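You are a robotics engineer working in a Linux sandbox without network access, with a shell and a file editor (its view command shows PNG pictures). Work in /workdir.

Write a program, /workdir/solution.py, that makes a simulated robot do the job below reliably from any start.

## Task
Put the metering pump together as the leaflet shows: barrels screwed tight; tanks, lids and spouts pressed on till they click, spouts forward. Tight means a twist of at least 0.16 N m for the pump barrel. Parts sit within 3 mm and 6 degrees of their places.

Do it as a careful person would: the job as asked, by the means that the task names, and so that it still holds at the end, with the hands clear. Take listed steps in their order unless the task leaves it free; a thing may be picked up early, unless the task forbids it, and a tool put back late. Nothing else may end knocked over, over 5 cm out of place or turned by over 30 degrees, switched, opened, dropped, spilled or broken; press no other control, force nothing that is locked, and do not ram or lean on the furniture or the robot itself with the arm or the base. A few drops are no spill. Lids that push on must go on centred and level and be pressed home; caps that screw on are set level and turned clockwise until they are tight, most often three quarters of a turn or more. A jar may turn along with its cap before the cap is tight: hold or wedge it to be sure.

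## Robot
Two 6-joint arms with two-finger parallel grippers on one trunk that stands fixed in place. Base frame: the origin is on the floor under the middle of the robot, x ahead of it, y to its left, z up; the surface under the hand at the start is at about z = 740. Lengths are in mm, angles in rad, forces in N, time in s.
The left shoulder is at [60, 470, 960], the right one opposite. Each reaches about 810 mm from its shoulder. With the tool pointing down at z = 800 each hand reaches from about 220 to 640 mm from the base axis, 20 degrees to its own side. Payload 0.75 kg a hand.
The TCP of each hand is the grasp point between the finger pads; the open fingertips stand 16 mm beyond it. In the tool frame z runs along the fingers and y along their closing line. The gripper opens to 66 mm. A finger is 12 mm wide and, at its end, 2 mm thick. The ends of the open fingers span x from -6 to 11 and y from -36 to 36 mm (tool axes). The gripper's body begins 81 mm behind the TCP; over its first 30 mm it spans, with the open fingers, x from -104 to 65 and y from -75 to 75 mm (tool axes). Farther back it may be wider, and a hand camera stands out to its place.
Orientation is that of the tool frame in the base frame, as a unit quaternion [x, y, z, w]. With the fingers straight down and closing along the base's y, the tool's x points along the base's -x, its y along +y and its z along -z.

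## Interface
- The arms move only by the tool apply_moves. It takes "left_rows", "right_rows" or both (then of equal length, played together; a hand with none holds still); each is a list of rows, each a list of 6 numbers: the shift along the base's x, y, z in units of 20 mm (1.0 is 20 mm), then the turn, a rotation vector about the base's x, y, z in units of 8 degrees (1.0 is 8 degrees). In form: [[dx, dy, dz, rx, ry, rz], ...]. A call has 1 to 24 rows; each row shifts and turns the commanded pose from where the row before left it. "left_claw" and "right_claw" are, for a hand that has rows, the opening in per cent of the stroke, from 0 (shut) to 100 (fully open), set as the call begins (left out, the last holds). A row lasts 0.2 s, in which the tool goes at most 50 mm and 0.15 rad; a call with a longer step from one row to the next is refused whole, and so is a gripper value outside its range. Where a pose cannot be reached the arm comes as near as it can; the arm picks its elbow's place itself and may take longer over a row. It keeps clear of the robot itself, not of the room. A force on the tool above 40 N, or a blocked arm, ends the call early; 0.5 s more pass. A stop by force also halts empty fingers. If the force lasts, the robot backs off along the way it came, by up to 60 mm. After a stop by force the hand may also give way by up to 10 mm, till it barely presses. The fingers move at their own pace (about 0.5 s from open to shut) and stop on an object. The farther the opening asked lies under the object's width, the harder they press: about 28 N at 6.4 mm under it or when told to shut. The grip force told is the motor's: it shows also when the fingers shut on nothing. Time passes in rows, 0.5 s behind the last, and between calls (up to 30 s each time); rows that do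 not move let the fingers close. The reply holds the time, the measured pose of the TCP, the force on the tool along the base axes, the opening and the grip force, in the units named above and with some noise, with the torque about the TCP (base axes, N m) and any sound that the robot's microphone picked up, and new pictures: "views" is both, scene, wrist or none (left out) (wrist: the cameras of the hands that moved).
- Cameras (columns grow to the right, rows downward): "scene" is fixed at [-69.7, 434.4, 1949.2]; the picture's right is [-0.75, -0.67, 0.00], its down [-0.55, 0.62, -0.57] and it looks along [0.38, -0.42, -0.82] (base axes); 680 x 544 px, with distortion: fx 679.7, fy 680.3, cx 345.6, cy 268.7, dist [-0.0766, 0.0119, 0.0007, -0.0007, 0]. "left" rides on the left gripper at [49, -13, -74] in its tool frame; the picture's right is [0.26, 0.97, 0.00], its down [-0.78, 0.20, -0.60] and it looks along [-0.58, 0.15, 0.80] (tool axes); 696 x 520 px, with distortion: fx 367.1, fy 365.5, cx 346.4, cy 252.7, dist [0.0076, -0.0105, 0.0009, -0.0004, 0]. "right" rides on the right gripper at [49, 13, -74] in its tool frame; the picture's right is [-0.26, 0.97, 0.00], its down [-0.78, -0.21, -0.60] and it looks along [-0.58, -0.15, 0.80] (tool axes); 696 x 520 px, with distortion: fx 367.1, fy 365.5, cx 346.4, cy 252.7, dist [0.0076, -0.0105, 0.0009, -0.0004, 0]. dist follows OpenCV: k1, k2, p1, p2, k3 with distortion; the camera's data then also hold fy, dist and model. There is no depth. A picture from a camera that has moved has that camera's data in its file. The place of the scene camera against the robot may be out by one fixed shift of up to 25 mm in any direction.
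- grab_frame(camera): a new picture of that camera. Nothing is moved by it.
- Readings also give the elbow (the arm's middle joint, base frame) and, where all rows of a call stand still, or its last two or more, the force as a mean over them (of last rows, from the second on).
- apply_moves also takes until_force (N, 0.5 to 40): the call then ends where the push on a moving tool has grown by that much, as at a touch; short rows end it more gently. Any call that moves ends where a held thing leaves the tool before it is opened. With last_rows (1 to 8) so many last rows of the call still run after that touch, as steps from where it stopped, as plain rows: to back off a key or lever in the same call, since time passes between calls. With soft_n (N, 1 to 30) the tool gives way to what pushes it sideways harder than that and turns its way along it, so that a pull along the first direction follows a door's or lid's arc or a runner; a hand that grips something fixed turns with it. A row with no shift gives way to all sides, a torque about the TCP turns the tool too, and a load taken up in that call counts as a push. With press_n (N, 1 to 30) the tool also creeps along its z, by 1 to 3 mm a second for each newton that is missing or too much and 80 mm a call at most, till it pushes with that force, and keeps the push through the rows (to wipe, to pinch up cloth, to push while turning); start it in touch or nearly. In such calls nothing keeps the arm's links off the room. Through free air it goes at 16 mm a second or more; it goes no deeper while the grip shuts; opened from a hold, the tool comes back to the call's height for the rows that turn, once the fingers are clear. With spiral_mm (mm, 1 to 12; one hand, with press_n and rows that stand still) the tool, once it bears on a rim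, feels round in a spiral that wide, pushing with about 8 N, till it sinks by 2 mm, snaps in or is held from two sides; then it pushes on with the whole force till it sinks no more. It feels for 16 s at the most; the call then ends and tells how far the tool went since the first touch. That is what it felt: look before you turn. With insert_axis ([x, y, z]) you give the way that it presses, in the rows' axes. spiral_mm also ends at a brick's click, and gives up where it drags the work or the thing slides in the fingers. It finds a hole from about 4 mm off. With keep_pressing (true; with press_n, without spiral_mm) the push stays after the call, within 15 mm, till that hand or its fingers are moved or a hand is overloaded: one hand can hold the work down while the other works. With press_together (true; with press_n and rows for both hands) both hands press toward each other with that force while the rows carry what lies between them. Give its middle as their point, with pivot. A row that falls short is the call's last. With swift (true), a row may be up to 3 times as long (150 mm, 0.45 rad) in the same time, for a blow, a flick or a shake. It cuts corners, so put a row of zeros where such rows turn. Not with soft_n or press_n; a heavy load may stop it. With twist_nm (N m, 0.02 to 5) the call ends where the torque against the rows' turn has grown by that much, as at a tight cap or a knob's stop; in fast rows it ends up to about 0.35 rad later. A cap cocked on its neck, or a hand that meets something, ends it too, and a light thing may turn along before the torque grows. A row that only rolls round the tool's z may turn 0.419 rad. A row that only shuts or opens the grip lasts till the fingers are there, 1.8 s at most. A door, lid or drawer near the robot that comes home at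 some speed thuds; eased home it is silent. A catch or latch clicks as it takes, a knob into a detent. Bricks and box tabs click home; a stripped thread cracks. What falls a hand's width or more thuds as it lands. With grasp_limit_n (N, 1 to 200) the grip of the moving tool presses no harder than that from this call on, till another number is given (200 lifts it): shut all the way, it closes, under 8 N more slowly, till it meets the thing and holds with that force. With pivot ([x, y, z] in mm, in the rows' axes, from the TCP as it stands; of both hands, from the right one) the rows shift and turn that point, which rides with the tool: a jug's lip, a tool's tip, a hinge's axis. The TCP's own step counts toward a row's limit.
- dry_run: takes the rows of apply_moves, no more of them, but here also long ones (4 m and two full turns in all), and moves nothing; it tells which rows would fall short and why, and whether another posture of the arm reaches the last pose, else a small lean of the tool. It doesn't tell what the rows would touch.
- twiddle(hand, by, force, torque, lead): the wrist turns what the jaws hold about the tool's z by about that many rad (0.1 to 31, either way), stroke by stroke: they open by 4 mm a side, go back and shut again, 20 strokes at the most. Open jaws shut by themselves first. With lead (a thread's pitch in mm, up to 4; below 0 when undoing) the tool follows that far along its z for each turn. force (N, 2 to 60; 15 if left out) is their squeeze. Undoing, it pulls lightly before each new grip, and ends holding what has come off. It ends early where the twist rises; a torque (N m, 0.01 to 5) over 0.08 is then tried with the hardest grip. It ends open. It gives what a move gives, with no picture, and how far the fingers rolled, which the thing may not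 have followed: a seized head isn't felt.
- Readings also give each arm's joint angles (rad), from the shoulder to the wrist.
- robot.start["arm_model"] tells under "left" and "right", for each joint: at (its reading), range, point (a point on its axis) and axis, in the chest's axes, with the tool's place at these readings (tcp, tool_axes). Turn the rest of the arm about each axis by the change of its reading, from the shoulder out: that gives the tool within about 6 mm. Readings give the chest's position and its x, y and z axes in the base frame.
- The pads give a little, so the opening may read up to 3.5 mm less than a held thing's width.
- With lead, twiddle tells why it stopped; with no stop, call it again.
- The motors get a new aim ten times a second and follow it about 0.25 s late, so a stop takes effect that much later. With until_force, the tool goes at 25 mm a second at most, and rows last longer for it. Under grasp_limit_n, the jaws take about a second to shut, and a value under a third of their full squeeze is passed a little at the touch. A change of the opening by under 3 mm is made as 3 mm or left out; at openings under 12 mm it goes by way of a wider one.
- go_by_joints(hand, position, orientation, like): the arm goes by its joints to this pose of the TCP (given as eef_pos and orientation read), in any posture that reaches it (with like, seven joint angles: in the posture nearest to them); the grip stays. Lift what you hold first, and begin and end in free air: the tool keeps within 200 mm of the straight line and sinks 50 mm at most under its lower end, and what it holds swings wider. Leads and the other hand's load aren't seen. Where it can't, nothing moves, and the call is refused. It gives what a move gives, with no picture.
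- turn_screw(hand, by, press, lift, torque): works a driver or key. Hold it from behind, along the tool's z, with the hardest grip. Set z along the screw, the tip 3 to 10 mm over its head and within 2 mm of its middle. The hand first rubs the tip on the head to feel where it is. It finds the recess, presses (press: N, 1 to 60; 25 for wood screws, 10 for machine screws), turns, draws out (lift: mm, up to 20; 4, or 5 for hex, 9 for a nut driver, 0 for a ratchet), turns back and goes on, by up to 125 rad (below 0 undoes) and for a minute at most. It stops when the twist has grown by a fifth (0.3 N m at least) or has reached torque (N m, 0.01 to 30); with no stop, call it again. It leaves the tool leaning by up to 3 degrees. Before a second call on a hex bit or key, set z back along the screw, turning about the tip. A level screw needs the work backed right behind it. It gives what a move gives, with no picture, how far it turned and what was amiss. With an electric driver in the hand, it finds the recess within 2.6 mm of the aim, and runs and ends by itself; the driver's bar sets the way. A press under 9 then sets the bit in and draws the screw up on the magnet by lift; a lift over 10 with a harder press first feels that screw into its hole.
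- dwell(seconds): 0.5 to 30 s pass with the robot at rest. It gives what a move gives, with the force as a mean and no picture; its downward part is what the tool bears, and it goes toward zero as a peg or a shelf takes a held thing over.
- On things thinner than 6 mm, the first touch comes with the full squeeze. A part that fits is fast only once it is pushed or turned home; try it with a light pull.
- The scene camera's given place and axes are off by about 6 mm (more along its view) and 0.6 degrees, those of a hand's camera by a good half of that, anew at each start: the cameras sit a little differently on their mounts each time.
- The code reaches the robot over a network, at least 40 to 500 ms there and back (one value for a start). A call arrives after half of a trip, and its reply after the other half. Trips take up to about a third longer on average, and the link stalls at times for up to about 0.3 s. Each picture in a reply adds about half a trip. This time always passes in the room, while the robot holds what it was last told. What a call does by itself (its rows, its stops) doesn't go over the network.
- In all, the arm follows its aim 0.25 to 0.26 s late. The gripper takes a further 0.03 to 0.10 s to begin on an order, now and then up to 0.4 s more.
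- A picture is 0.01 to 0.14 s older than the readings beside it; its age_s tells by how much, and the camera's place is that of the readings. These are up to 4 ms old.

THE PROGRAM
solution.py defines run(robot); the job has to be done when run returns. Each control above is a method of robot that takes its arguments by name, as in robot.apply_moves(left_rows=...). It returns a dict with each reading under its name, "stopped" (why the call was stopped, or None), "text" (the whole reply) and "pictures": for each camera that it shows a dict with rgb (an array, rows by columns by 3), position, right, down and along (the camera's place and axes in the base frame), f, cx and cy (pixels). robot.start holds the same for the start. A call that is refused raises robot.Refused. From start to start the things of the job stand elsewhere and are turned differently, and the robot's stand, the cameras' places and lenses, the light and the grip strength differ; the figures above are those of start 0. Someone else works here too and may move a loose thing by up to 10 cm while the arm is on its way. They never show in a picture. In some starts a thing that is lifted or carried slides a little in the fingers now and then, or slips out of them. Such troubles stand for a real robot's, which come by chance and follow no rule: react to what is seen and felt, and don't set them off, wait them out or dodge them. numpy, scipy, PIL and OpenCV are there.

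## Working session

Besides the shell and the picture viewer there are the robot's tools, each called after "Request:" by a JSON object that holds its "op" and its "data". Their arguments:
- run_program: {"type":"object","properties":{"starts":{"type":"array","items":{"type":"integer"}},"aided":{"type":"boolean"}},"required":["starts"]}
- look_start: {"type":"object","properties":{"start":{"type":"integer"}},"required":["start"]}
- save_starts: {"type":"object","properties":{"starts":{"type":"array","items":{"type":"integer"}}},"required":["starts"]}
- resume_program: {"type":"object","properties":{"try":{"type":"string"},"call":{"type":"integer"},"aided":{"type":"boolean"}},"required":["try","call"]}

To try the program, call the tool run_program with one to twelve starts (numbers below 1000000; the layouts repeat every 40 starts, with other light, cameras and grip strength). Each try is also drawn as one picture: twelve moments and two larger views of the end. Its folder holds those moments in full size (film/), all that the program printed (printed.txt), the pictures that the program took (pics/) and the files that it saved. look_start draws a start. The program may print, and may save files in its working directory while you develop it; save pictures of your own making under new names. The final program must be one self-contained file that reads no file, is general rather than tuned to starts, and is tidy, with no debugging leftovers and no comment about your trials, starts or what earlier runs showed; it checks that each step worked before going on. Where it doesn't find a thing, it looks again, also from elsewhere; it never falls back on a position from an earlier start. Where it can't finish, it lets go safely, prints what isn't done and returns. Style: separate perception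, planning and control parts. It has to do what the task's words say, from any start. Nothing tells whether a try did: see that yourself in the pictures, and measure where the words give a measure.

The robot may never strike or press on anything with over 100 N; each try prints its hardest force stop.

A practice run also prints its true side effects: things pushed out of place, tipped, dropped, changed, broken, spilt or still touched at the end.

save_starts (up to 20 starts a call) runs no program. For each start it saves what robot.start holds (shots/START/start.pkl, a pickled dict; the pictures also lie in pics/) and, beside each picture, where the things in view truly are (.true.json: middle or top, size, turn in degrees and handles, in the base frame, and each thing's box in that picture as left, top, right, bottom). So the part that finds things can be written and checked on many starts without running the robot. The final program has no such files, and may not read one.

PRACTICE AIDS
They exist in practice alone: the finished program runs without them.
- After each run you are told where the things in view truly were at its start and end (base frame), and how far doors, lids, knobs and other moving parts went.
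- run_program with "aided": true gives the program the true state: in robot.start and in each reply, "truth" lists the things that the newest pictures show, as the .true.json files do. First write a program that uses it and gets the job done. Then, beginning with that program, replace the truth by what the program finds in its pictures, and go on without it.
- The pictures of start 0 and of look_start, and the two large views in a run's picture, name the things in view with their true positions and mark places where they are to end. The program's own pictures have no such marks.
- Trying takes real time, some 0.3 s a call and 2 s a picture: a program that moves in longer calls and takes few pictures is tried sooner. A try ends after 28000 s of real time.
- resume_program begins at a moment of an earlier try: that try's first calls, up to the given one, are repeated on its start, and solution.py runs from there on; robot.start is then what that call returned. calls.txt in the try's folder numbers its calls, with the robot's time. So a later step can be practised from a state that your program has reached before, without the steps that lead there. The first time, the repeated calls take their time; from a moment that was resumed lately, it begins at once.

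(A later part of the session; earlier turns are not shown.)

```bash
cd /workdir; cat src/a_geometry.py src/e_kinematics.py src/b2_kit.py; cat dev/t_129.py dev/t_110.py dev/st.py
```

```text
"""Assembles the metering pump as its leaflet shows, with two soft-jointed arms and their hand cameras.

Perception fits models of the kit to the outlines in pictures. Planning chooses the arm, the grasp and the way for each
part. Control takes, carries and fits the parts and checks every step; a step that fails is planned anew.
"""
import contextlib
import copy
import functools
import itertools
import math
import re
from dataclasses import dataclass, replace
from operator import attrgetter, itemgetter

import cv2
import numpy as np
from scipy.optimize import least_squares
from scipy.spatial import ConvexHull
from scipy.spatial.transform import Rotation

# =============================================================================================
# Geometry
# =============================================================================================

X, Y, Z = np.eye(3)
DOWN = np.diag([-1.0, 1.0, -1.0])


def unit(v):
    return v / (np.linalg.norm(v, axis=-1, keepdims=True) + 1e-12)


def rot_y(angle):
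    c, s = math.cos(angle), math.sin(angle)
    return np.array([[c, 0, s], [0, 1, 0], [-s, 0, c]])


def rot_z(angle):
    c, s = math.cos(angle), math.sin(angle)
    return np.array([[c, -s, 0], [s, c, 0], [0, 0, 1]])


def from_rotvec(v):
    return cv2.Rodrigues(np.array(v, float))[0]


def to_rotvec(R):
    sine = np.array([R[2, 1] - R[1, 2], R[0, 2] - R[2, 0], R[1, 0] - R[0, 1]]) / 2
    angle = math.atan2(math.hypot(*sine), (R.trace() - 1) / 2)
    return sine / np.sinc(angle / math.pi) if angle < 3 else Rotation.from_matrix(R).as_rotvec()


def align(a, b):
    """The smallest rotation that takes direction a to direction b."""
    axis = np.cross(a, b)
    if np.linalg.norm(axis) < 1e-9:
        return np.eye(3) if a @ b > 0 else from_rotvec(unit(np.cross(a, [0.6, 0.8, 0])) * math.pi)
    return from_rotvec(unit(axis) * math.atan2(np.linalg.norm(axis), a @ b))


def wrap(angle):
    return (angle + math.pi) % (2 * math.pi) - math.pi


def pose(p=(0, 0, 0), R=None):
    T = np.eye(4)
    T[:3, 3] = p
    if R is not None:
        T[:3, :3] = R
    return T


def inverse(T):
    return pose(-T[:3, :3].T @ T[:3, 3], T[:3, :3].T)


def move(T, points):
    return np.asarray(points) @ T[:3, :3].T + T[:3, 3]


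def shifted(T, shift):
    return pose(T[:3, 3] + shift, T[:3, :3])


def turned(T, R, pivot):
    return pose(pivot + R @ (T[:3, 3] - pivot), R @ T[:3, :3])


def displaced(T, step):
    """T shifted by step[:3] and turned about its own origin by step[3:], both in outer axes."""
    return pose(T[:3, 3] + step[:3], from_rotvec(step[3:]) @ T[:3, :3])


def difference(T, start):
    """The step for which displaced(start, step) is T."""
    return np.r_[T[:3, 3] - start[:3, 3], to_rotvec(T[:3, :3] @ start[:3, :3].T)]


def tilt_of(T):
    return math.acos(min(1.0, max(-1.0, T[2, 2])))


def yaw_of(T):
    return math.atan2(T[1, 0] - T[0, 1], T[0, 0] + T[1, 1])


def ramp(x, low, high):
    return np.clip((x - low) / (high - low), 0, 1)


TRACE=[] #dev
def trace(*a): [f(*a) for f in TRACE] #dev
from d2_tracking import *
# =============================================================================================
# Kinematics and its calibration
# =============================================================================================

UPPER_ARM, FOREARM, HAND, ELBOW_KINK = 305.8, 300.0, 199.7, 0.196
LOWEST = np.array([-2.98, -1.71, 0.42, -2.98, 0.18, -2.98])      # joint ranges, clear of singular postures
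HIGHEST = np.array([2.98, 1.23, 2.85, 2.98, 2.13, 2.98])
RESERVE = np.array([0.08, 0.015, 0.1, 0.08, 0.08, 0.08])         # what plans leave of them for corrections
JOINT_SIGNS = {"left": np.array([-1, 1, 1, -1, 1, -1]), "right": np.ones(6)}


def arm_chain(q):
    """The joints' points and axes and the tool's pose, from the shoulder."""
    R = rot_z(q[0])
    axes = [Z, R[:, 1], R[:, 1]]
    elbow = R @ rot_y(q[1] + ELBOW_KINK)[:, 2] * UPPER_ARM
    R = R @ rot_y(q[1] + q[2])
    wrist = elbow + R[:, 2] * FOREARM
    R = R @ rot_z(q[3])
    axes += [R[:, 2], R[:, 1]]
    R = R @ rot_y(q[4]) @ rot_z(q[5])
    return np.array([0 * Z, 0 * Z, elbow, wrist, wrist, wrist]), np.array([*axes, R[:, 2]]), \
        pose(wrist + R[:, 2] * HAND, R)


def jacobian(q):
    points, axes, tool = arm_chain(q)
    return np.vstack([np.cross(axes, tool[:3, 3] - points).T, axes.T])


def weight_torques(q):
    """What the arm's own weight puts on each joint (N mm)."""
    points, axes, tool = arm_chain(q)
    torques = np.zeros(6)
    for joints, weight, centre in ((2, 7.85, points[2] * 2 / 3), (3, 7.36, 0.4 * points[2] + 0.6 * points[3]),
                                   (6, 7.36, move(tool, [-5, 0, -120]))):
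        torques[:joints] -= weight * np.cross(axes, centre - points)[:joints, 2]
    return torques


def arm_joints(tools):
    """Joint angles for one or many tool poses from the shoulder; nan where out of reach."""
    wrist = tools[..., :3, 3] - tools[..., :3, 2] * HAND
    azimuth, radius = np.arctan2(wrist[..., 1], wrist[..., 0]), np.hypot(wrist[..., 0], wrist[..., 1])
    cosine = ((wrist ** 2).sum(-1) - UPPER_ARM ** 2 - FOREARM ** 2) / (2 * UPPER_ARM * FOREARM)
    bend = np.arccos(np.where(cosine < 1, cosine, np.nan))
    lean = np.arctan2(radius, wrist[..., 2]) - np.arctan2(FOREARM * np.sin(bend), UPPER_ARM + FOREARM * cosine)
    ca, sa, cs, ss = np.cos(azimuth), np.sin(azimuth), np.cos(lean + bend), np.sin(lean + bend)
    forearm = np.stack([np.stack(axis, -1) for axis in
                        ((ca * cs, sa * cs, -ss), (-sa, ca, 0 * ca), (ca * ss, sa * ss, cs))], -2)
    M = forearm @ tools[..., :3, :3]
    return np.stack([azimuth, lean - ELBOW_KINK, bend + ELBOW_KINK, np.arctan2(M[..., 1, 2], M[..., 0, 2]),
                     np.arccos(np.clip(M[..., 2, 2], -1, 1)), np.arctan2(M[..., 2, 1], -M[..., 2, 0])], -1)


def in_range(q, reserve=RESERVE):
    return ((q > LOWEST + reserve) & (q < HIGHEST - reserve)).all(-1)


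class Kinematics:
    """Where an arm's tool and camera truly are for its joint readings, learnt from views of the base.

    The world is the pump base's frame, with its origin on the board under the base's middle.
    """

    DOUBT = np.r_[0.01, 0.01, 0.01, 0.05, 0.05, 0.05,      # joint offsets
                  40, 40, 10, 0.01, 0.01, 0.1,             # the shoulder's pose
                  0.7, 0.4, 0.7, 0.006, 0.006, 0.004]      # the camera's mount

    def __init__(self, shoulder, mount):
        self.given, self.errors, self.sightings = (shoulder, mount), np.zeros(18), []
        self.offsets, self.shoulder, self.mount = self._model(self.errors)

    def _model(self, errors):
        return errors[:6], displaced(self.given[0], errors[6:12]), displaced(pose(), errors[12:]) @ self.given[1]

    def tool(self, q):
        return self.shoulder @ arm_chain(q + self.offsets)[2]

    def camera(self, q):
        return self.tool(q) @ self.mount

    def links(self, q):
        """The places of the shoulder, the elbow and the wrist."""
        return move(self.shoulder, arm_chain(q + self.offsets)[0][1:4])

    def solve(self, tools):
        return arm_joints(inverse(self.shoulder) @ tools) - self.offsets

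    def learn(self, q, base_from_camera, information):
        noise = 4 * np.linalg.inv(information) + np.linalg.inv(spread(0.2, 0.05))
        self.sightings.append((q, base_from_camera, np.linalg.cholesky(np.linalg.inv(noise)).T))
        self.errors = self.DOUBT * least_squares(self._misfit, self.errors / self.DOUBT, loss="soft_l1",
                                                 f_scale=2.5, max_nfev=8).x
        self.offsets, self.shoulder, self.mount = self._model(self.errors)

    def _misfit(self, scaled):
        offsets, shoulder, mount = self._model(scaled * self.DOUBT)
        return np.concatenate([scaled] + [
            weight @ difference(shoulder @ arm_chain(q + offsets)[2] @ mount @ base, pose())
            for q, base, weight in self.sightings])
from b_shapes import *

PLATE_TOP, TABLE_TOP = 30.0, -10.0
SIDES = {BLUE: 1, RED: -1}
BOSS, SPIGOT, NIPPLE = np.array([-18.0, 45.0]), np.array([52.0, 45.0]), np.array([-68.0, 20.5])


def base_shape():
    rods = []
    radii = {BLUE: (21.3, 11.8, 30.8, 11.55), RED: (19.3, 9.95, 24.75, 9.8)}
    for colour, (boss_mark, boss, spigot_mark, spigot) in radii.items():
        side = [1, SIDES[colour]]
        rods += stack([(30, 30.1, boss_mark, colour), (30, 39.5, boss, BRASS)], BOSS * side)
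        rods += stack([(30, 30.1, spigot_mark, colour), (30, 40.7, spigot, BRASS)], SPIGOT * side)
        rods += stack([(30, 40, 3.9, BRASS)], NIPPLE * side)
    return Shape(rods, [((-83.6, -83.4, 6.6), (86.3, 83.4, 30), GREY), ((-95, -100, 0), (95, 100, 6.6), BLACK)])


BASE = base_shape()
BOARD = Shape(boxes=[((-135, -440, TABLE_TOP), (205, 440, 0), GREEN)])
TABLE = Shape(boxes=[((-400, -900, TABLE_TOP - 30), (600, 900, TABLE_TOP), GREY)])
LEAFLET = Shape(boxes=[((0, -210, 0), (2, 210, 282), WHITE)])
LEAFLET_ROOM = Shape(boxes=[((0, -450, 0), (2, 450, 282), UNKNOWN)])     # stands in till it is found
LEAFLET_LEAN = math.radians(20)
HEADROOM = 95.0     # no loose part stands higher


@dataclass(eq=False)
class Kind:
    """A kind of thing. Its frame has the origin in the middle of its foot and z along its axis."""
    name: str
    family: str
    colour: int             # by which it is looked for
    shape: Shape
    grips: tuple = ()       # (height on the axis, width there, depth beyond the TCP)
    seat: float = 0.0       # height of its foot over the foot of what it goes on
    entry: float = 0.0      # how far over its seat it meets the rim of its socket
    catch: float = 0.0      # how far over its seat the thread or the catch stops it
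    ups: tuple = (Z, X, -Z)     # its directions that can point up when it rests
    round: bool = True
    play: float = 14.0      # how much wider than it the fingers open at least
    rescues: tuple = ()     # (height, width) where the fingertips can also pick it up when it has fallen

    def resting(self, up, step=15):
        """Its poses at rest on level ground at the origin, with a direction up, for each turn that differs."""
        R, on_end = align(unit(np.array(up)), Z), abs(up[2]) > 0.999
        middle = 0 * Z if on_end else R @ self.shape.centre * [1, 1, 0]
        level = pose(-middle - Z * (self.shape.surface @ R[2]).min(), R)
        angles = [0] if self.round and on_end else np.radians(np.arange(0, 360, step))
        return [pose(R=rot_z(angle)) @ level for angle in angles]


def barrel(name, colour, radius, bore):
    shape = Shape(stack([(0, 11, radius + 2.1, colour), (11, 57.5, radius, colour), (57.5, 57.6, bore, BLACK)]))
    return Kind(name, "barrel", colour, shape, [(44, 2 * radius, 3), (32, 2 * radius, 6)], PLATE_TOP, 9.5, 4.7,
                rescues=[(22, 2 * radius), (48, 2 * radius)])


def tank(name, colour, radius):
    shape = Shape(stack([(0, 13.6, radius, colour), (13.6, 94.2, radius, WHITE), (94.2, 94.3, radius - 3.1, UNKNOWN)]))
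    return Kind(name, "tank", colour, shape, [(72, 2 * radius, 3), (56, 2 * radius, 6)], PLATE_TOP, 10.7, 1,
                rescues=[(18, 2 * radius), (47, 2 * radius), (80, 2 * radius)])


def lid(name, colour, radius):
    shape = Shape(stack([(0, 6.5, radius - 5.5, colour), (6.5, 16.5, radius, colour),
                         (16.5, 19, radius - 1.8, colour)]))
    return Kind(name, "lid", colour, shape, [(13, 2 * radius, 9), (10, 2 * radius, 12)], 89, 6, 3)


def piston(name, colour, radius):
    shape = Shape(stack([(0, 0.8, radius - 1, colour), (0.8, 3.7, radius, colour), (3.7, 5.8, radius, BLACK),
                         (5.8, 14.8, radius, colour), (14.8, 16.9, radius, BLACK), (16.9, 20.5, radius, colour),
                         (20.5, 21.5, radius - 1, colour), (21.5, 60, 3.9, GREY), (60, 73.5, 5.9, colour),
                         (73.5, 90, 2.93, GREY), (90, 91, 1.93, GREY)]))
    return Kind(name, "piston", colour, shape, [(67, 12, 6), (67, 12, 12.5), (66, 12, 15.5)], 10.6, 47.4,
                ups=(Z, (1, 0, (5.9 - radius) / 52)), rescues=[(10, 2 * radius), (67, 12), (40, 8), (84, 6)])


def strainer():
    shape = Shape(stack([(0, 13, 5.8, BRASS), (13, 29.4, 5.8, GREY), (29.4, 32.6, 5.8, BRASS)]))
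    return Kind("strainer", "strainer", BRASS, shape, [(27, 12, 8), (24, 12, 12), (22, 12, 15.5)], PLATE_TOP, 10.7,
                rescues=[(16, 12), (6, 12), (27, 12)])


def yoke():
    holes = [rod for side in (1, -1) for rod in stack([(14.6, 14.7, 3.66, BLACK)], (0, 44.6 * side))]
    shape = Shape(stack([(14.6, 26, 7, BLACK), (26, 36.8, 16.6, BLACK), (36.8, 39.5, 15, BLACK)]) + holes,
                  [((-10.7, -57.4, 0), (10.7, 57.4, 14.3), GREEN), ((-10.7, -57.4, 14.3), (10.7, 57.4, 14.6), GREY)])
    return Kind("yoke", "yoke", BLACK, shape, [(31, 34, 7), (29.5, 34, 12)], 74, 17,
                ups=(Z, (1, 0, 0.22), -Z), round=False)


def spout():
    tube = [(-out, 0, height) for out, height in
            ((0, 23.7), (0, 55), (3.1, 62.3), (10.5, 65.4), (41.4, 65.4), (46, 63.5), (47.9, 58.9), (47.9, 49.7))]
    shape = Shape(stack([(0, 23.7, 9.85, BLACK)]) + [(a, b, 3, STEEL) for a, b in zip(tube, tube[1:])])
    return Kind("spout", "spout", BLACK, shape, [(16, 20, 8.5), (15, 20, 12)], PLATE_TOP, 10, 1.5,
                ups=(Z, (0.09, 1, -0.09), (0.09, -1, -0.09)), round=False, play=9, rescues=[(12, 20), (42, 6)])


STRAINER, YOKE, SPOUT = strainer(), yoke(), spout()
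THREAD_PITCH = 1.5
CLICKING = ("tank", "lid", "spout")            # these have a catch
RESTING = ("strainer", "piston", "yoke")       # these have neither a thread nor a catch
RACK = Kind("rack", "rack", WOOD, Shape(boxes=[((-22.3, -115, 0), (22.3, 115, 12), WOOD)]), ups=(Z,), round=False)
PEG = Kind("peg", "peg", WOOD, Shape(stack([(0, 12, 3.9, WOOD)])), ups=(Z,))
LEAFLET_STEPS = [
    [barrel("blue barrel", BLUE, 16.25, 9.95), barrel("red barrel", RED, 14.25, 7.45)],
    [STRAINER, STRAINER],
    [tank("resin tank", BLUE, 28), tank("hardener tank", RED, 22)],
    [lid("blue lid", BLUE, 28.8), lid("red lid", RED, 22.8)],
    [piston("blue piston", BLUE, 9), piston("red piston", RED, 6.45)],
    [YOKE],
    [SPOUT, SPOUT]]
import sys; sys.path.insert(0,'/workdir/dev')
from st import *
g=build(); globals().update({k:v for k,v in g.items() if not k.startswith('__')})
np.set_printoptions(precision=3,suppress=True,linewidth=160)
job=state(g,'036_start129',779); h=job.hands; w=job.world; a=h.arm; k=a.kinematics
print(a.q,LOWEST,HIGHEST,sep='\n')
for dz in (0,4,8,12,18,25,40): print(dz,k.solve(shifted(a.tool,Z*dz)))
print(k.solve(h.taken.tool), Space(w.bodies()).lift(h.part.kind.shape,h.held_pose,15))
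import sys; sys.path.insert(0,'/workdir/dev')
from st import *
g=build(); globals().update({k:v for k,v in g.items() if not k.startswith('__')})
np.set_printoptions(precision=2,suppress=True,linewidth=160)
job=state(g,'036_start110',346); h=job.hands; w=job.world
C=load('/workdir/runs/036_start110/calls.pkl')
ns=[n for n in range(348,400) if C[n][2]['pictures']]
for n in ns:
    v=views_of(g,job,'036_start110',[n])[0]
    score,guess=search_base(v,PLATE_TOP,w.base[:2,3],130,np.radians(np.arange(-45,46,3)))
    held=[(h.part.kind.shape,h.held_pose)]*(n<385)
    o=[]
    for others in ([(BOARD,pose())],[(BOARD,pose())]+held,w.bodies()[1:]+held):
        fit=fit_pose([v],BASE,guess,spread([8,8,1],[.2,.2,4]),others,(16,10,6,4,3)); o.append((round(fit.share,2),round(fit.expected)))
    print(n,round(score,2),guess[:3,3],round(np.degrees(yaw_of(guess))),o,fit.pose[:3,3])
"load a saved job state with a dev build"
import sys,os,types,pickle,gzip
sys.path.insert(0,'/workdir/dev')
from rec import *
def build(path='/workdir/solution.py'):
    m=types.ModuleType('sol'); g=m.__dict__; sys.modules['sol']=m
    exec(compile(open(path).read(),path,'exec'),g); return g
def state(g,run,call,robot=None):
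    return g['_load'](robot,f'/workdir/runs/{run}/state_{call}.pkl')
def views_of(g,job,run,ns,off=0):
    C=load(f'/workdir/runs/{run}/calls.pkl'); out=[]
    for n in ns:
        d=C[n-off][2]
        for h,p in decode(d)['pictures'].items():
            if h=='scene': continue
            arm=job.hands.arms[h=='right']; arm._read(d); v=g['View'](p,arm.kinematics.camera(arm.q),arm.lighting); v.hide_fingers(arm.tool,arm.opening); v.truth=d.get('truth'); out.append(v)
    return out
```

```bash
cd /workdir; grep -n -E "=====|TROUBLE|missed" runs/036_start110/log.txt | head -40; awk 'NR>=60 && NR<=260' runs/036_start110/log.txt | cut -c1-200 | grep -v settle | sed -n 1,170p
```

```text
35:[80] ===== red barrel -1 0.5 [('right', 20, 28.5, [154, -215, -1]), ('right', 20, 28.5, [-18, -45, 30])]
69:[111]    missed [-0.81 -1.7   5.91]
86:[128] TROUBLE the red barrel has slid in the fingers
88:[129] TROUBLE the right arm was stopped (stopped in row 4 (right hand): the held thing left the tool; the commanded pose is now the measured one)
90:[129] TROUBLE the red barrel slipped out of the fingers
93:[138] ===== red barrel -1 0.2 [('left', 20, 28.5, [-23, -51, 33]), ('left', 20, 28.5, [-18, -45, 29])]
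106:[154] TROUBLE the left arm was stopped (stopped in row 4 (left hand): the held thing left the tool; the commanded pose is now the measured one)
108:[154] TROUBLE the red barrel slipped out of the fingers
111:[165] ===== red barrel -1 0.5 [('left', 30, 28.5, [-29, -47, 34]), ('left', 30, 28.5, [-18, -45, 29])]
124:[183] TROUBLE the left arm was stopped (stopped in row 5 (left hand): the arm was blocked; the commanded pose is now the measured one)
126:[183] TROUBLE the red barrel slipped out of the fingers
131:[203] ===== red barrel -1 0.5 [('right', 20, 28.5, [-38, -40, 34]), ('right', 20, 28.5, [-18, -45, 29])]
144:[219] TROUBLE the right arm was stopped (stopped in row 3 (right hand): the held thing left the tool; the commanded pose is now the measured one)
146:[219] TROUBLE the red barrel slipped out of the fingers
149:[230] ===== red barrel -1 0.5 [('right', 20, 28.5, [-37, -41, 34]), ('right', 20, 28.5, [-18, -45, 29])]
162:[248] TROUBLE the right arm was stopped (stopped in row 5 (right hand): the held thing left the tool; the commanded pose is now the measured one)
164:[248] TROUBLE the red barrel slipped out of the fingers
168:[258] ===== red barrel -1 0.6 [('left', 30, 28.5, [-43, -52, 34]), ('left', 30, 28.5, [-18, -45, 29])]
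181:[272] TROUBLE the left arm was stopped (stopped in row 4 (left hand): the arm was blocked; the commanded pose is now the measured one)
183:[272] TROUBLE the red barrel slipped out of the fingers
187:[284] ===== red barrel -1 1.0 [('right', 20, 28.5, [-50, -46, 34]), ('right', 20, 28.5, [-18, -45, 29])]
204:[304] TROUBLE the right arm was stopped (stopped in row 3 (right hand): the held thing left the tool; the commanded pose is now the measured one)
206:[304] TROUBLE the red barrel slipped out of the fingers
210:[328] ===== red barrel -1 1.1 [('left', 20, 28.5, [-50, -46, 34]), ('left', 20, 28.5, [-18, -45, 29])]
227:[346] TROUBLE the pump base is no longer where it was
242:[359] TROUBLE the pump base is no longer where it was
255:[370] TROUBLE the pump base is no longer where it was
269:[399] ===== red barrel -1 0.2 [('left', 20, 28.5, [170, 288, 0]), ('left', 20, 28.5, [-53, -43, 30])]
362:[530] ===== blue barrel 1 0.0 [('left', 0, 32.5, [-33, 172, 0]), ('left', 0, 32.5, [-34, 44, 29])]
450:[661] ===== strainer -1 1.2 [('right', 20, 12, [-31, -338, 0]), ('right', 20, 12, [14, -58, 29])]
489:[703] ===== strainer 1 4.0 [('right', 40, 12, [216, -241, -10]), ('right', 40, 12, [33, 29, 29])]
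507:[729] ===== strainer 1 0.4 [('left', 10, 12, [-115, 132, 0]), ('left', 10, 12, [33, 29, 29])]
544:[772] ===== hardener tank -1 0.3 [('right', 20, 44, [5, -144, 0]), ('right', 20, 44, [15, -58, 29])]
585:[818] ===== resin tank 1 0.1 [('left', 20, 56, [66, 200, 0]), ('left', 20, 56, [34, 29, 29])]
642:[882] ===== red lid -1 1.1 [('right', 20, 45.6, [45, -381, 0]), ('right', 20, 45.6, [14, -57, 118])]
689:[935] ===== blue lid 1 0.9 [('left', 20, 57.6, [115, 373, 0]), ('left', 20, 57.6, [34, 29, 118])]
736:[985] ===== red lid -1 0.4 [('right', 30, 45.6, [15, -58, 119]), ('right', 30, 45.6, [15, -58, 119])]
760:[1017] ===== blue lid 1 0.9 [('left', 20, 57.6, [34, 29, 119]), ('left', 20, 57.6, [34, 29, 119])]
780:[1046] ===== red piston -1 0.5 [('right', 20, 12, [-65, -259, 0]), ('right', 20, 12, [-52, -43, 40])]
825:[1096] ===== blue piston 1 1.5 [('right', 40, 12, [-65, -199, 0]), ('right', 40, 12, [-33, 44, 40])]
[108]     lower 7.3 [-1.11 -3.41  9.33] [-5.3 -7.7  6.6] 
[109]     lower 5.3 [-1.12 -3.42  9.23] [-15.6 -17.2   5.4] 
[110]     lower 3.3 [-1.07 -3.4   9.23] [-13.1 -16.6   6.7] 
[111]       TRUTH pump barrel [-18, -45, 64] foot 35.0 tilt 0 yaw -90
[111]    held 0.67 66 [-0.03  0.82 -3.25  0.12 -0.35 -0.07] | moved 0.72 72 [ 0.53  1.9  -3.82  0.63 -0.4  -0.03]
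[111]    base 0.77 288 [ 0.21 -0.22 -0.1  -0.    0.03 -0.17]
[111]    missed [-0.81 -1.7   5.91]
[122]     lower 12.3 [ 2.75  1.45 14.31] [12.6 12.  -3.9] 
[123]     lower 10.3 [ 2.75  1.36 14.3 ] [ 3.   2.3 -4.5] 
[124]     lower 8.3 [ 2.85  1.36 14.31] [ 4.8  3.3 -2.1] 
[125]     lower 6.3 [ 2.84  1.35 14.21] [ 7.9  7.1 -0.4] 
[126]       TRUTH pump barrel [-16, -46, 64] foot 35.0 tilt 0 yaw -91; pump base [2, -1, 20] foot 0.0 tilt 0 yaw -89
[126]    held 0.22 28 [ 0.28 -0.29 -2.49  0.1  -0.43 -0.01] | moved 0.71 72 [ -0.67  -1.29 -12.11  -1.3    1.02  -0.01]
[128]       TRUTH pump barrel [-22, -51, 64] foot 35.0 tilt 0 yaw -91; pump base [-3, -6, 20] foot 0.0 tilt 0 yaw -91
[128]    held 0.25 28 [ 0.5  -0.03 -2.07  0.01 -0.8  -0.  ] | moved 0.57 65 [  0.24   0.16 -13.82   0.55  -0.47  -0.01]
[128] TROUBLE the red barrel has slid in the fingers
      t=299 real=701 cpu=61
[129] TROUBLE the right arm was stopped (stopped in row 4 (right hand): the held thing left the tool; the commanded pose is now the measured one)
      t=302 real=705 cpu=61
[129] TROUBLE the red barrel slipped out of the fingers
      t=302 real=705 cpu=61
[138]   found red barrel 0.67
[138] ===== red barrel -1 0.2 [('left', 20, 28.5, [-23, -51, 33]), ('left', 20, 28.5, [-18, -45, 29])]
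      t=322 real=734 cpu=63
[142]    refit red barrel 0.56 0.64 72 True [-0.05 -0.51  0.07  0.06  0.04 -0.  ]
[142]    refit hardener tank 0.85 0.95 140 True [-0.47  0.1   0.31 -0.02  0.31 -0.01]
[142]    refit blue piston 0.39 0.46 36 False [ 0.56 -3.13  0.19  0.09  0.05  0.  ]
[145]    refit red barrel 0.61 0.67 118 True [-0.2   0.31  0.51  0.09 -0.06 -0.01]
[148]    reached [ 0.72 -0.82  0.35  0.03 -0.11 -0.15]
[150]    shut 27.4 28.5 32.9 [ 0.65 -1.06  0.22  0.11 -0.15 -0.21]
[151]    standing 0.63 79 [ 0.2  -0.32  0.46 -0.39 -0.07  0.  ]
[153]       TRUTH pump barrel [-29, -47, 64] foot 35.0 tilt 0 yaw -91; pump base [-8, -3, 21] foot 0.0 tilt 0 yaw -94
[153]    held 0.62 75 [ 1.5  -1.7  -0.78 -2.25 -1.9  -0.02] | moved 0.62 75 [ 1.52 -1.74 -0.77 -2.32 -1.96  0.05]
[153]   -->  -1 [-18.12 -45.03  29.28] 0.2
[153]    aside [ 0.   0.  34.5]
[154] TROUBLE the left arm was stopped (stopped in row 4 (left hand): the held thing left the tool; the commanded pose is now the measured one)
      t=354 real=786 cpu=66
[154] TROUBLE the red barrel slipped out of the fingers
      t=354 real=786 cpu=66
[165]   found red barrel 0.66
[165] ===== red barrel -1 0.5 [('left', 30, 28.5, [-29, -47, 34]), ('left', 30, 28.5, [-18, -45, 29])]
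      t=383 real=828 cpu=69
[171]    refit red barrel 0.53 0.62 78 True [-0.16 -0.11 -0.15 -0.07  0.    0.  ]
[171]    refit hardener tank 0.84 0.95 138 True [-0.48  0.18  0.34  0.01  0.29 -0.01]
[171]    refit blue piston 0.33 0.44 30 False [-0.8   2.22 -0.14 -0.05 -0.02 -0.  ]
[174]    refit red barrel 0.64 0.71 125 True [ 0.08  0.64  0.16  0.05 -0.05 -0.  ]
[177]    reached [-0.56  0.14  0.3   0.1   0.01  0.07]
[179]    shut 27.4 28.5 32.7 [-0.26 -0.08  0.33  0.07 -0.11  0.04]
[180]    standing 0.62 71 [ 0.06  0.01  0.05 -0.1  -0.04 -0.  ]
[182]       TRUTH pump barrel [-33, -44, 64] foot 35.0 tilt 0 yaw -91; pump base [-11, -1, 20] foot 0.0 tilt 0 yaw -96
[182]    held 0.6 73 [ 1.17 -1.2  -0.34 -1.59 -1.6   0.  ] | moved 0.61 75 [ 1.16 -1.2  -0.31 -1.68 -1.69 -0.02]
[182]   -->  -1 [-18.12 -45.03  29.28] 0.4
[182]    aside [-11.83 -43.42  34.5 ]
[183] TROUBLE the left arm was stopped (stopped in row 5 (left hand): the arm was blocked; the commanded pose is now the measured one)
      t=419 real=884 cpu=72
[183] TROUBLE the red barrel slipped out of the fingers
      t=419 real=884 cpu=72
[186]       TRUTH pump barrel [-38, -41, 64] foot 35.0 tilt 0 yaw -90; pump base [-14, 1, 20] foot 0.0 tilt 0 yaw -98
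[192]   found red barrel 0.26
[203]   found red barrel 0.64
[203] ===== red barrel -1 0.5 [('right', 20, 28.5, [-38, -40, 34]), ('right', 20, 28.5, [-18, -45, 29])]
      t=468 real=960 cpu=82
[205]    refit red barrel 0.67 0.72 77 True [-0.25 -0.08  0.08 -0.12  0.24  0.  ]
[205]    refit hardener tank 0.74 0.94 148 True [ 0.18  0.06 -0.92  0.17  0.14  0.01]
[205]    refit blue piston 0.0 0.0 0 False [0. 0. 0. 0. 0. 0.]
[208]    refit red barrel 0.62 0.66 137 True [-0.33 -0.5   0.47 -0.11  0.02  0.  ]
[211]    reached [ 0.05 -0.97  0.34  0.1  -0.08 -0.13]
[213]    shut 28.0 28.5 33.0 [-0.05 -0.31  0.47 -0.05  0.06  0.01]
[214]    standing 0.59 79 [ 0.27  0.46 -0.22  0.21 -0.15 -0.  ]
[216]    held 0.15 20 [ 0.39  2.53 -0.99  2.4  -0.96 -0.08] | moved 0.52 66 [ 2.19  3.45 -6.78  1.5  -1.26  0.02]
[218]    held 0.12 16 [ 0.55  0.11 -0.15  0.22 -0.56  0.01] | moved 0.44 56 [  0.     1.97 -13.82  -0.01   0.36  -0.15]
[218]   -->  -1 [-18.12 -45.03  29.28] 0.2
[218]    aside [-38.99  22.47  34.5 ]
[219] TROUBLE the right arm was stopped (stopped in row 3 (right hand): the held thing left the tool; the commanded pose is now the measured one)
      t=499 real=1008 cpu=84
[219] TROUBLE the red barrel slipped out of the fingers
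      t=499 real=1008 cpu=84
[230]   found red barrel 0.58
[230] ===== red barrel -1 0.5 [('right', 20, 28.5, [-37, -41, 34]), ('right', 20, 28.5, [-18, -45, 29])]
      t=528 real=1045 cpu=88
[236]    refit red barrel 0.65 0.69 75 True [-0.02  0.38  0.02 -0.2   0.13  0.  ]
[236]    refit hardener tank 0.82 0.93 202 True [ 0.33  0.28 -0.9   0.18  0.15  0.01]
[236]    refit blue piston 0.0 0.0 0 False [0. 0. 0. 0. 0. 0.]
[239]    refit red barrel 0.61 0.68 136 True [-0.41  0.03  0.41 -0.03 -0.1  -0.01]
[242]    reached [-1.54  1.05 -0.48  0.24  0.11  0.17]
[244]    shut 27.4 28.5 33.3 [ 0.11  0.01 -0.59  0.15 -0.02  0.09]
[245]    standing 0.61 79 [ 0.31  0.21 -0.25 -0.03 -0.23 -0.  ]
[247]       TRUTH pump barrel [-42, -45, 64] foot 35.0 tilt 0 yaw -90; pump base [-17, -3, 20] foot 0.0 tilt 0 yaw -99
[247]    held 0.56 72 [ 1.23  1.25 -0.98  1.54 -1.51  0.  ] | moved 0.55 71 [ 1.31  1.32 -1.01  1.6  -1.55 -0.01]
[247]   -->  -1 [-18.12 -45.03  29.28] 0.7
[247]    aside [-31.72  31.92  34.5 ]
[248] TROUBLE the right arm was stopped (stopped in row 5 (right hand): the held thing left the tool; the commanded pose is now the measured one)
      t=566 real=1098 cpu=90
[248] TROUBLE the red barrel slipped out of the fingers
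      t=566 real=1098 cpu=90
[252]       TRUTH pump barrel [-43, -52, 64] foot 35.0 tilt 0 yaw -90; pump base [-19, -10, 20] foot 0.0 tilt 0 yaw -98
[258]   found red barrel 0.57
[258] ===== red barrel -1 0.6 [('left', 30, 28.5, [-43, -52, 34]), ('left', 30, 28.5, [-18, -45, 29])]
      t=592 real=1133 cpu=94
[260]    refit red barrel 0.49 0.57 74 True [-0.28  0.13 -0.27 -0.04  0.12 -0.  ]
[260]    refit hardener tank 0.83 0.94 135 True [-0.67 -0.22  0.05 -0.04  0.31 -0.01]
[260]    refit blue piston 0.0 0.0 0 False [0. 0. 0. 0. 0. 0.]
[263]    refit red barrel 0.59 0.66 133 True [0.58 0.62 0.2  0.05 0.   0.  ]
[266]    reached [ 0.99  0.25 -0.23  0.24  0.12  0.21]
[268]    shut 27.2 28.5 32.7 [ 1.13 -1.41  0.27 -0.14 -0.21  0.11]
[269]    standing 0.62 83 [-0.13  0.2  -0.08 -0.19 -0.06 -0.  ]
[271]       TRUTH pump barrel [-46, -50, 64] foot 35.0 tilt 0 yaw -90; pump base [-21, -8, 20] foot 0.0 tilt 0 yaw -99
[271]    held 0.59 78 [ 1.28 -1.34 -0.7  -1.53 -1.46 -0.  ] | moved 0.6 79 [ 1.29 -1.36 -0.69 -1.61 -1.51  0.01]
[271]   -->  -1 [-18.12 -45.03  29.28] 0.5
[271]    aside [-31.94 -31.69  34.5 ]
[272] TROUBLE the left arm was stopped (stopped in row 4 (left hand): the arm was blocked; the commanded pose is now the measured one)
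      t=618 real=1175 cpu=96
[272] TROUBLE the red barrel slipped out of the fingers
      t=618 real=1175 cpu=96
[278]       TRUTH pump barrel [-50, -46, 64] foot 35.0 tilt 0 yaw -90; pump base [-24, -5, 20] foot 0.0 tilt 0 yaw -101
[284]   found red barrel 0.61
[284] ===== red barrel -1 1.0 [('right', 20, 28.5, [-50, -46, 34]), ('right', 20, 28.5, [-18, -45, 29])]
      t=650 real=1215 cpu=100
[286]    refit red barrel 0.67 0.71 73 True [-0.18 -0.13 -0.07 -0.06  0.11  0.  ]
[286]    refit hardener tank 0.79 0.94 179 True [ 0.39 -0.03 -0.75  0.11  0.17  0.  ]
[286]    refit blue piston 0.0 0.0 0 False [0. 0. 0. 0. 0. 0.]
[289]    refit red barrel 0.62 0.67 135 True [-0.02 -0.4   0.25  0.1  -0.2  -0.01]
[292]    reached [-0.64  1.36  1.43  0.31 -0.19  0.  ]
[298]    shut 28.0 28.5 33.1 [-0.12  0.06  1.16 -0.01  0.06  0.34]
[299]    standing 0.57 77 [ 0.19  0.02 -0.3  -0.03 -0.25 -0.  ]
[301]    held 0.4 53 [-1.82 -1.76 -2.36 -3.01  1.42  0.21] | moved 0.56 72 [ 2.18  3.54 -4.59  1.51 -1.09 -0.  ]
[303]    held 0.27 37 [-2.24  0.14 -2.56 -0.3   1.76 -0.04] | moved 0.39 50 [  1.26   2.6  -11.27   1.77  -0.81  -0.01]
[303]   -->  -1 [-18.12 -45.03  29.28] 0.4
[303]    aside [-45.   -0.1  34.5]
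[304] TROUBLE the right arm was stopped (stopped in row 3 (right hand): the held thing left the tool; the commanded pose is now the measured one)
      t=686 real=1265 cpu=103
[304] TROUBLE the red barrel slipped out of the fingers
      t=686 real=1265 cpu=103
[316]   found red barrel 0.55
[328]   found red barrel 0.61
[328] ===== red barrel -1 1.1 [('left', 20, 28.5, [-50, -46, 34]), ('left', 20, 28.5, [-18, -45, 29])]
      t=748 real=1338 cpu=112
[333]    refit red barrel 0.44 0.51 76 True [-0.32 -0.19 -0.06 -0.07  0.17  0.  ]
[333]    refit hardener tank 0.81 0.94 134 True [-0.37 -0.06  0.16 -0.01  0.36 -0.01]
[333]    refit blue piston 0.0 0.0 0 False [0. 0. 0. 0. 0. 0.]
[336]    refit red barrel 0.5 0.57 131 True [-0.13 -0.04  0.27 -0.1   0.05 -0.  ]
[339]    reached [ 1.23 -0.95 -0.09  0.1  -0.08  0.04]
[341]    shut 27.4 28.5 33.7 [ 1.36 -0.98 -0.18  0.07 -0.06 -0.24]
[342]    standing 0.62 82 [-0.16  0.25 -0.09 -0.15 -0.04 -0.  ]
[344]       TRUTH pump barrel [-51, -46, 89] foot 59.0 tilt 2 yaw -90; pump base [-26, -4, 20] foot 0.0 tilt 0 yaw -102
[344]    held 0.72 97 [ 0.78 -0.84 -0.24 -1.37 -1.25  0.  ] | moved 0.73 98 [ 0.78 -0.85 -0.23 -1.43 -1.3   0.01]
[344]   -->  -1 [-18.12 -45.03  29.28] 1.5
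[344]    aside [ 0.   0.  34.5]
[346]       TRUTH pump barrel [-20, -46, 88] foot 59.0 tilt 1 yaw -46
[346]    held 0.73 96 [ 1.28  0.03 -0.33  0.11 -1.84 -0.01] | moved 0.74 97 [ 1.29  0.03 -0.33  0.12 -1.86 -0.03]
[346]    base 0.03 10 [ 0.09 -1.03 -0.3  -0.01 -0.    0.09]
[346]    base 0.07 21 [-5.02 -7.98 -0.02  0.   -0.   -2.35]
[346] TROUBLE the pump base is no longer where it was
      t=789 real=1389 cpu=115
[347]    held 0.75 96 [ 1.27  0.03 -0.3   0.11 -1.87 -0.01] | moved 0.75 98 [ 1.28  0.03 -0.32  0.11 -1.84  0.  ]
[349]       TRUTH pump barrel [16, 110, 217] foot 187.0 tilt 3 yaw -148
[351]       TRUTH pump barrel [-123, 101, 177] foot 144.0 tilt 12 yaw -89
[353]       TRUTH pump barrel [-68, 46, 229] foot 197.0 tilt 10 yaw -89
[355]       TRUTH pump barrel [-109, -15, 215] foot 185.0 tilt 3 yaw -44
[355]   -->  -1 [-18.12 -45.03  29.28] 2.1
[355]    aside [ 0.   0.  34.5]
[357]       TRUTH pump barrel [-21, -42, 82] foot 53.0 tilt 1 yaw -45
[357]    held 0.35 45 [-0.11 -0.83 -1.48 -0.94 -0.44  0.09] | moved 0.74 94 [ 1.76  0.06 -5.38  0.   -2.4  -0.04]
[359]       TRUTH pump barrel [-18, -44, 106] foot 77.0 tilt 0 yaw -45
[359]    held 0.31 40 [ 0.2  -0.54 -1.8  -0.56 -0.61  0.05] | moved 0.76 100 [ 1.8  -0.04 -5.36 -0.03 -2.39 -0.01]
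[359]    base 0.03 11 [ 0.49 -0.59 -0.15 -0.02 -0.01  0.01]
[359]    base 0.07 25 [-4.82 -9.43 -0.2  -0.01  0.   -0.93]
[359] TROUBLE the pump base is no longer where it was
      t=819 real=1446 cpu=118
[360]    held 0.76 97 [ 0.04  0.02 -0.06  0.01  0.07 -0.  ] | moved 0.76 98 [ 0.05  0.02 -0.07  0.    0.09 -0.01]
```

```bash
cd /workdir; grep -n -B8 -A8 "TROUBLE" runs/036_start134/log.txt | grep -v settle | cut -c1-220 | head -120
```

```text
266-[453]    held 0.27 4 [ 0.05 -0.01  0.01  0.02 -0.02 -0.  ] | moved 0.38 16 [  9.37   2.39   1.03   4.22 -17.3    0.1 ]
267-[455]       TRUTH strainer [16, 81, 97] foot 80.0 tilt 1 yaw 29
268-[455]    held 0.5 11 [-0.21 -0.09  0.51 -0.15  0.49 -0.01] | moved 0.37 14 [  7.18   1.79   1.32   3.26 -13.18   0.11]
269-[455]    base 0.88 361 [ 0.1  -0.41 -0.02 -0.04 -0.07 -0.13]
270-[458]       TRUTH strainer [53, 45, 67] foot 50.0 tilt 0 yaw 30
271-[458]    held 0.4 5 [-0.35 -0.22  0.19 -0.28  0.94 -0.01] | moved 0.66 13 [ 3.37  0.93  0.87  1.48 -5.81  0.01]
272-[460]       TRUTH strainer [54, 44, 83] foot 66.0 tilt 1 yaw 29
273-[460]    held 0.62 7 [ 0.2   0.03  0.53  0.05 -0.07 -0.  ] | moved 0.56 17 [-5.07 -1.35  0.73 -2.64  9.53 -0.01]
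274:[460] TROUBLE the strainer has slid in the fingers
275-      t=897 real=1629 cpu=86
276-[461]       TRUTH strainer [54, 45, 85] foot 68.0 tilt 0 yaw 29
277-[461]    held 0.52 15 [ 0.12 -0.06  0.21 -0.05 -0.27  0.02] | moved 0.65 12 [ 3.21  0.73  0.36  1.51 -6.03 -0.  ]
278-[461]   -->  1 [52.69 44.36 30.01] 3.1
279-[461]    aside [ 0.   0.  35.7]
280-[463]       TRUTH strainer [54, 46, 83] foot 65.0 tilt 10 yaw 15
281-[463]    held 0.74 20 [-0.29  0.09 -0.05  0.02  0.57  0.01] | moved 0.76 21 [-0.35  0.23 -2.23  0.06  1.48  0.02]
282-[463]    base 0.77 266 [ 0.02 -0.18  0.17 -0.02 -0.09  0.04]
283-[466]       TRUTH strainer [55, 46, 67] foot 49.0 tilt 10 yaw 14
284-[466]    held 0.47 13 [-0.56  0.13  0.04  0.01  1.    0.01] | moved 0.61 24 [-6.22  0.26  0.32  0.23 11.69  0.02]
285-[468]       TRUTH strainer [55, 44, 83] foot 65.0 tilt 10 yaw 14
286-[468]    held 0.58 16 [ 0.01 -0.02 -0.19  0.01 -0.02 -0.  ] | moved 0.72 30 [-6.98  0.31  0.33  0.33 13.25 -0.02]
287:[468] TROUBLE the strainer has slid in the fingers
288-      t=909 real=1652 cpu=88
289-[469]    held 0.64 26 [ 0.34 -0.   -0.15 -0.04 -0.65  0.  ] | moved 0.64 26 [ 0.27 -0.02 -0.25 -0.08 -0.47 -0.  ]
290-[469]   -->  None [-117.  -64.    0.] 4.9
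291-[471]       TRUTH strainer [-113, -69, 51] foot 32.0 tilt 22 yaw -45
292-[471]    held 0.28 12 [ 0.05  0.02 -0.25 -0.12 -0.05 -0.  ] | moved 0.75 19 [  6.69 -10.7   -0.69 -19.69 -11.34  -0.18]
293-[473]       TRUTH strainer [18, -229, 17] foot 0.0 tilt 0 yaw 107; strainer [-114, -69, 67] foot 49.0 tilt 22 yaw -45
294-[473]    held 0.28 12 [ 0.04 -0.03 -0.26 -0.13 -0.07  0.  ] | moved 0.56 18 [  8.27 -13.97   6.03 -30.04 -17.14   0.06]
295:[473] TROUBLE the strainer has slid in the fingers
296-      t=920 real=1672 cpu=91
297-[474]    held 0.55 19 [-0.05  0.37 -0.19  0.71  0.32  0.06] | moved 0.79 18 [-1.8   3.5  -5.56  9.75  5.61 -0.03]
298-[474]   -->  None [-117.  -64.    0.] 3.8
299-[476]       TRUTH strainer [-116, -61, 51] foot 33.0 tilt 11 yaw -76
300-[476]    held 0.38 11 [-0.16  0.01 -2.35  0.81 -0.04 -0.02] | moved 0.79 16 [ 0.18  7.43 -9.05 12.42 -0.19 -0.02]
301-[478]       TRUTH strainer [-117, -63, 65] foot 47.0 tilt 10 yaw -78
302-[478]    held 0.29 8 [-0.22  0.06 -2.98  0.85 -0.05 -0.03] | moved 0.81 15 [ 0.13  7.25 -8.93 12.62 -0.17 -0.01]
303:[478] TROUBLE the strainer has slid in the fingers
304-      t=930 real=1692 cpu=94
305-[479]    held 0.71 14 [-0.03 -0.35  0.16 -0.58 -0.01 -0.  ] | moved 0.77 15 [ 0.17 -1.69 -4.02 -4.36 -0.07  0.03]
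306-[479]   -->  None [-117. -128.    0.] 1.1
307-[481]       TRUTH strainer [-116, -131, 54] foot 37.0 tilt 1 yaw -93
308-[481]    held 0.44 10 [ 0.01 -0.49  1.3  -0.42  0.08  0.01] | moved 0.38 13 [ 0.98  3.55  0.97  6.48 -1.77  0.01]
309-[484]     lower 2.9 [-1.22 -0.65  2.44] [-1.  -1.   3.2] 
310-[485]     lower 0.9 [-0.51 -0.88  0.77] [0.5 0.8 2.7] 
311-[486]     lower -1.1 [-0.12 -0.34 -1.09] [2.1 2.9 1.6] 
```

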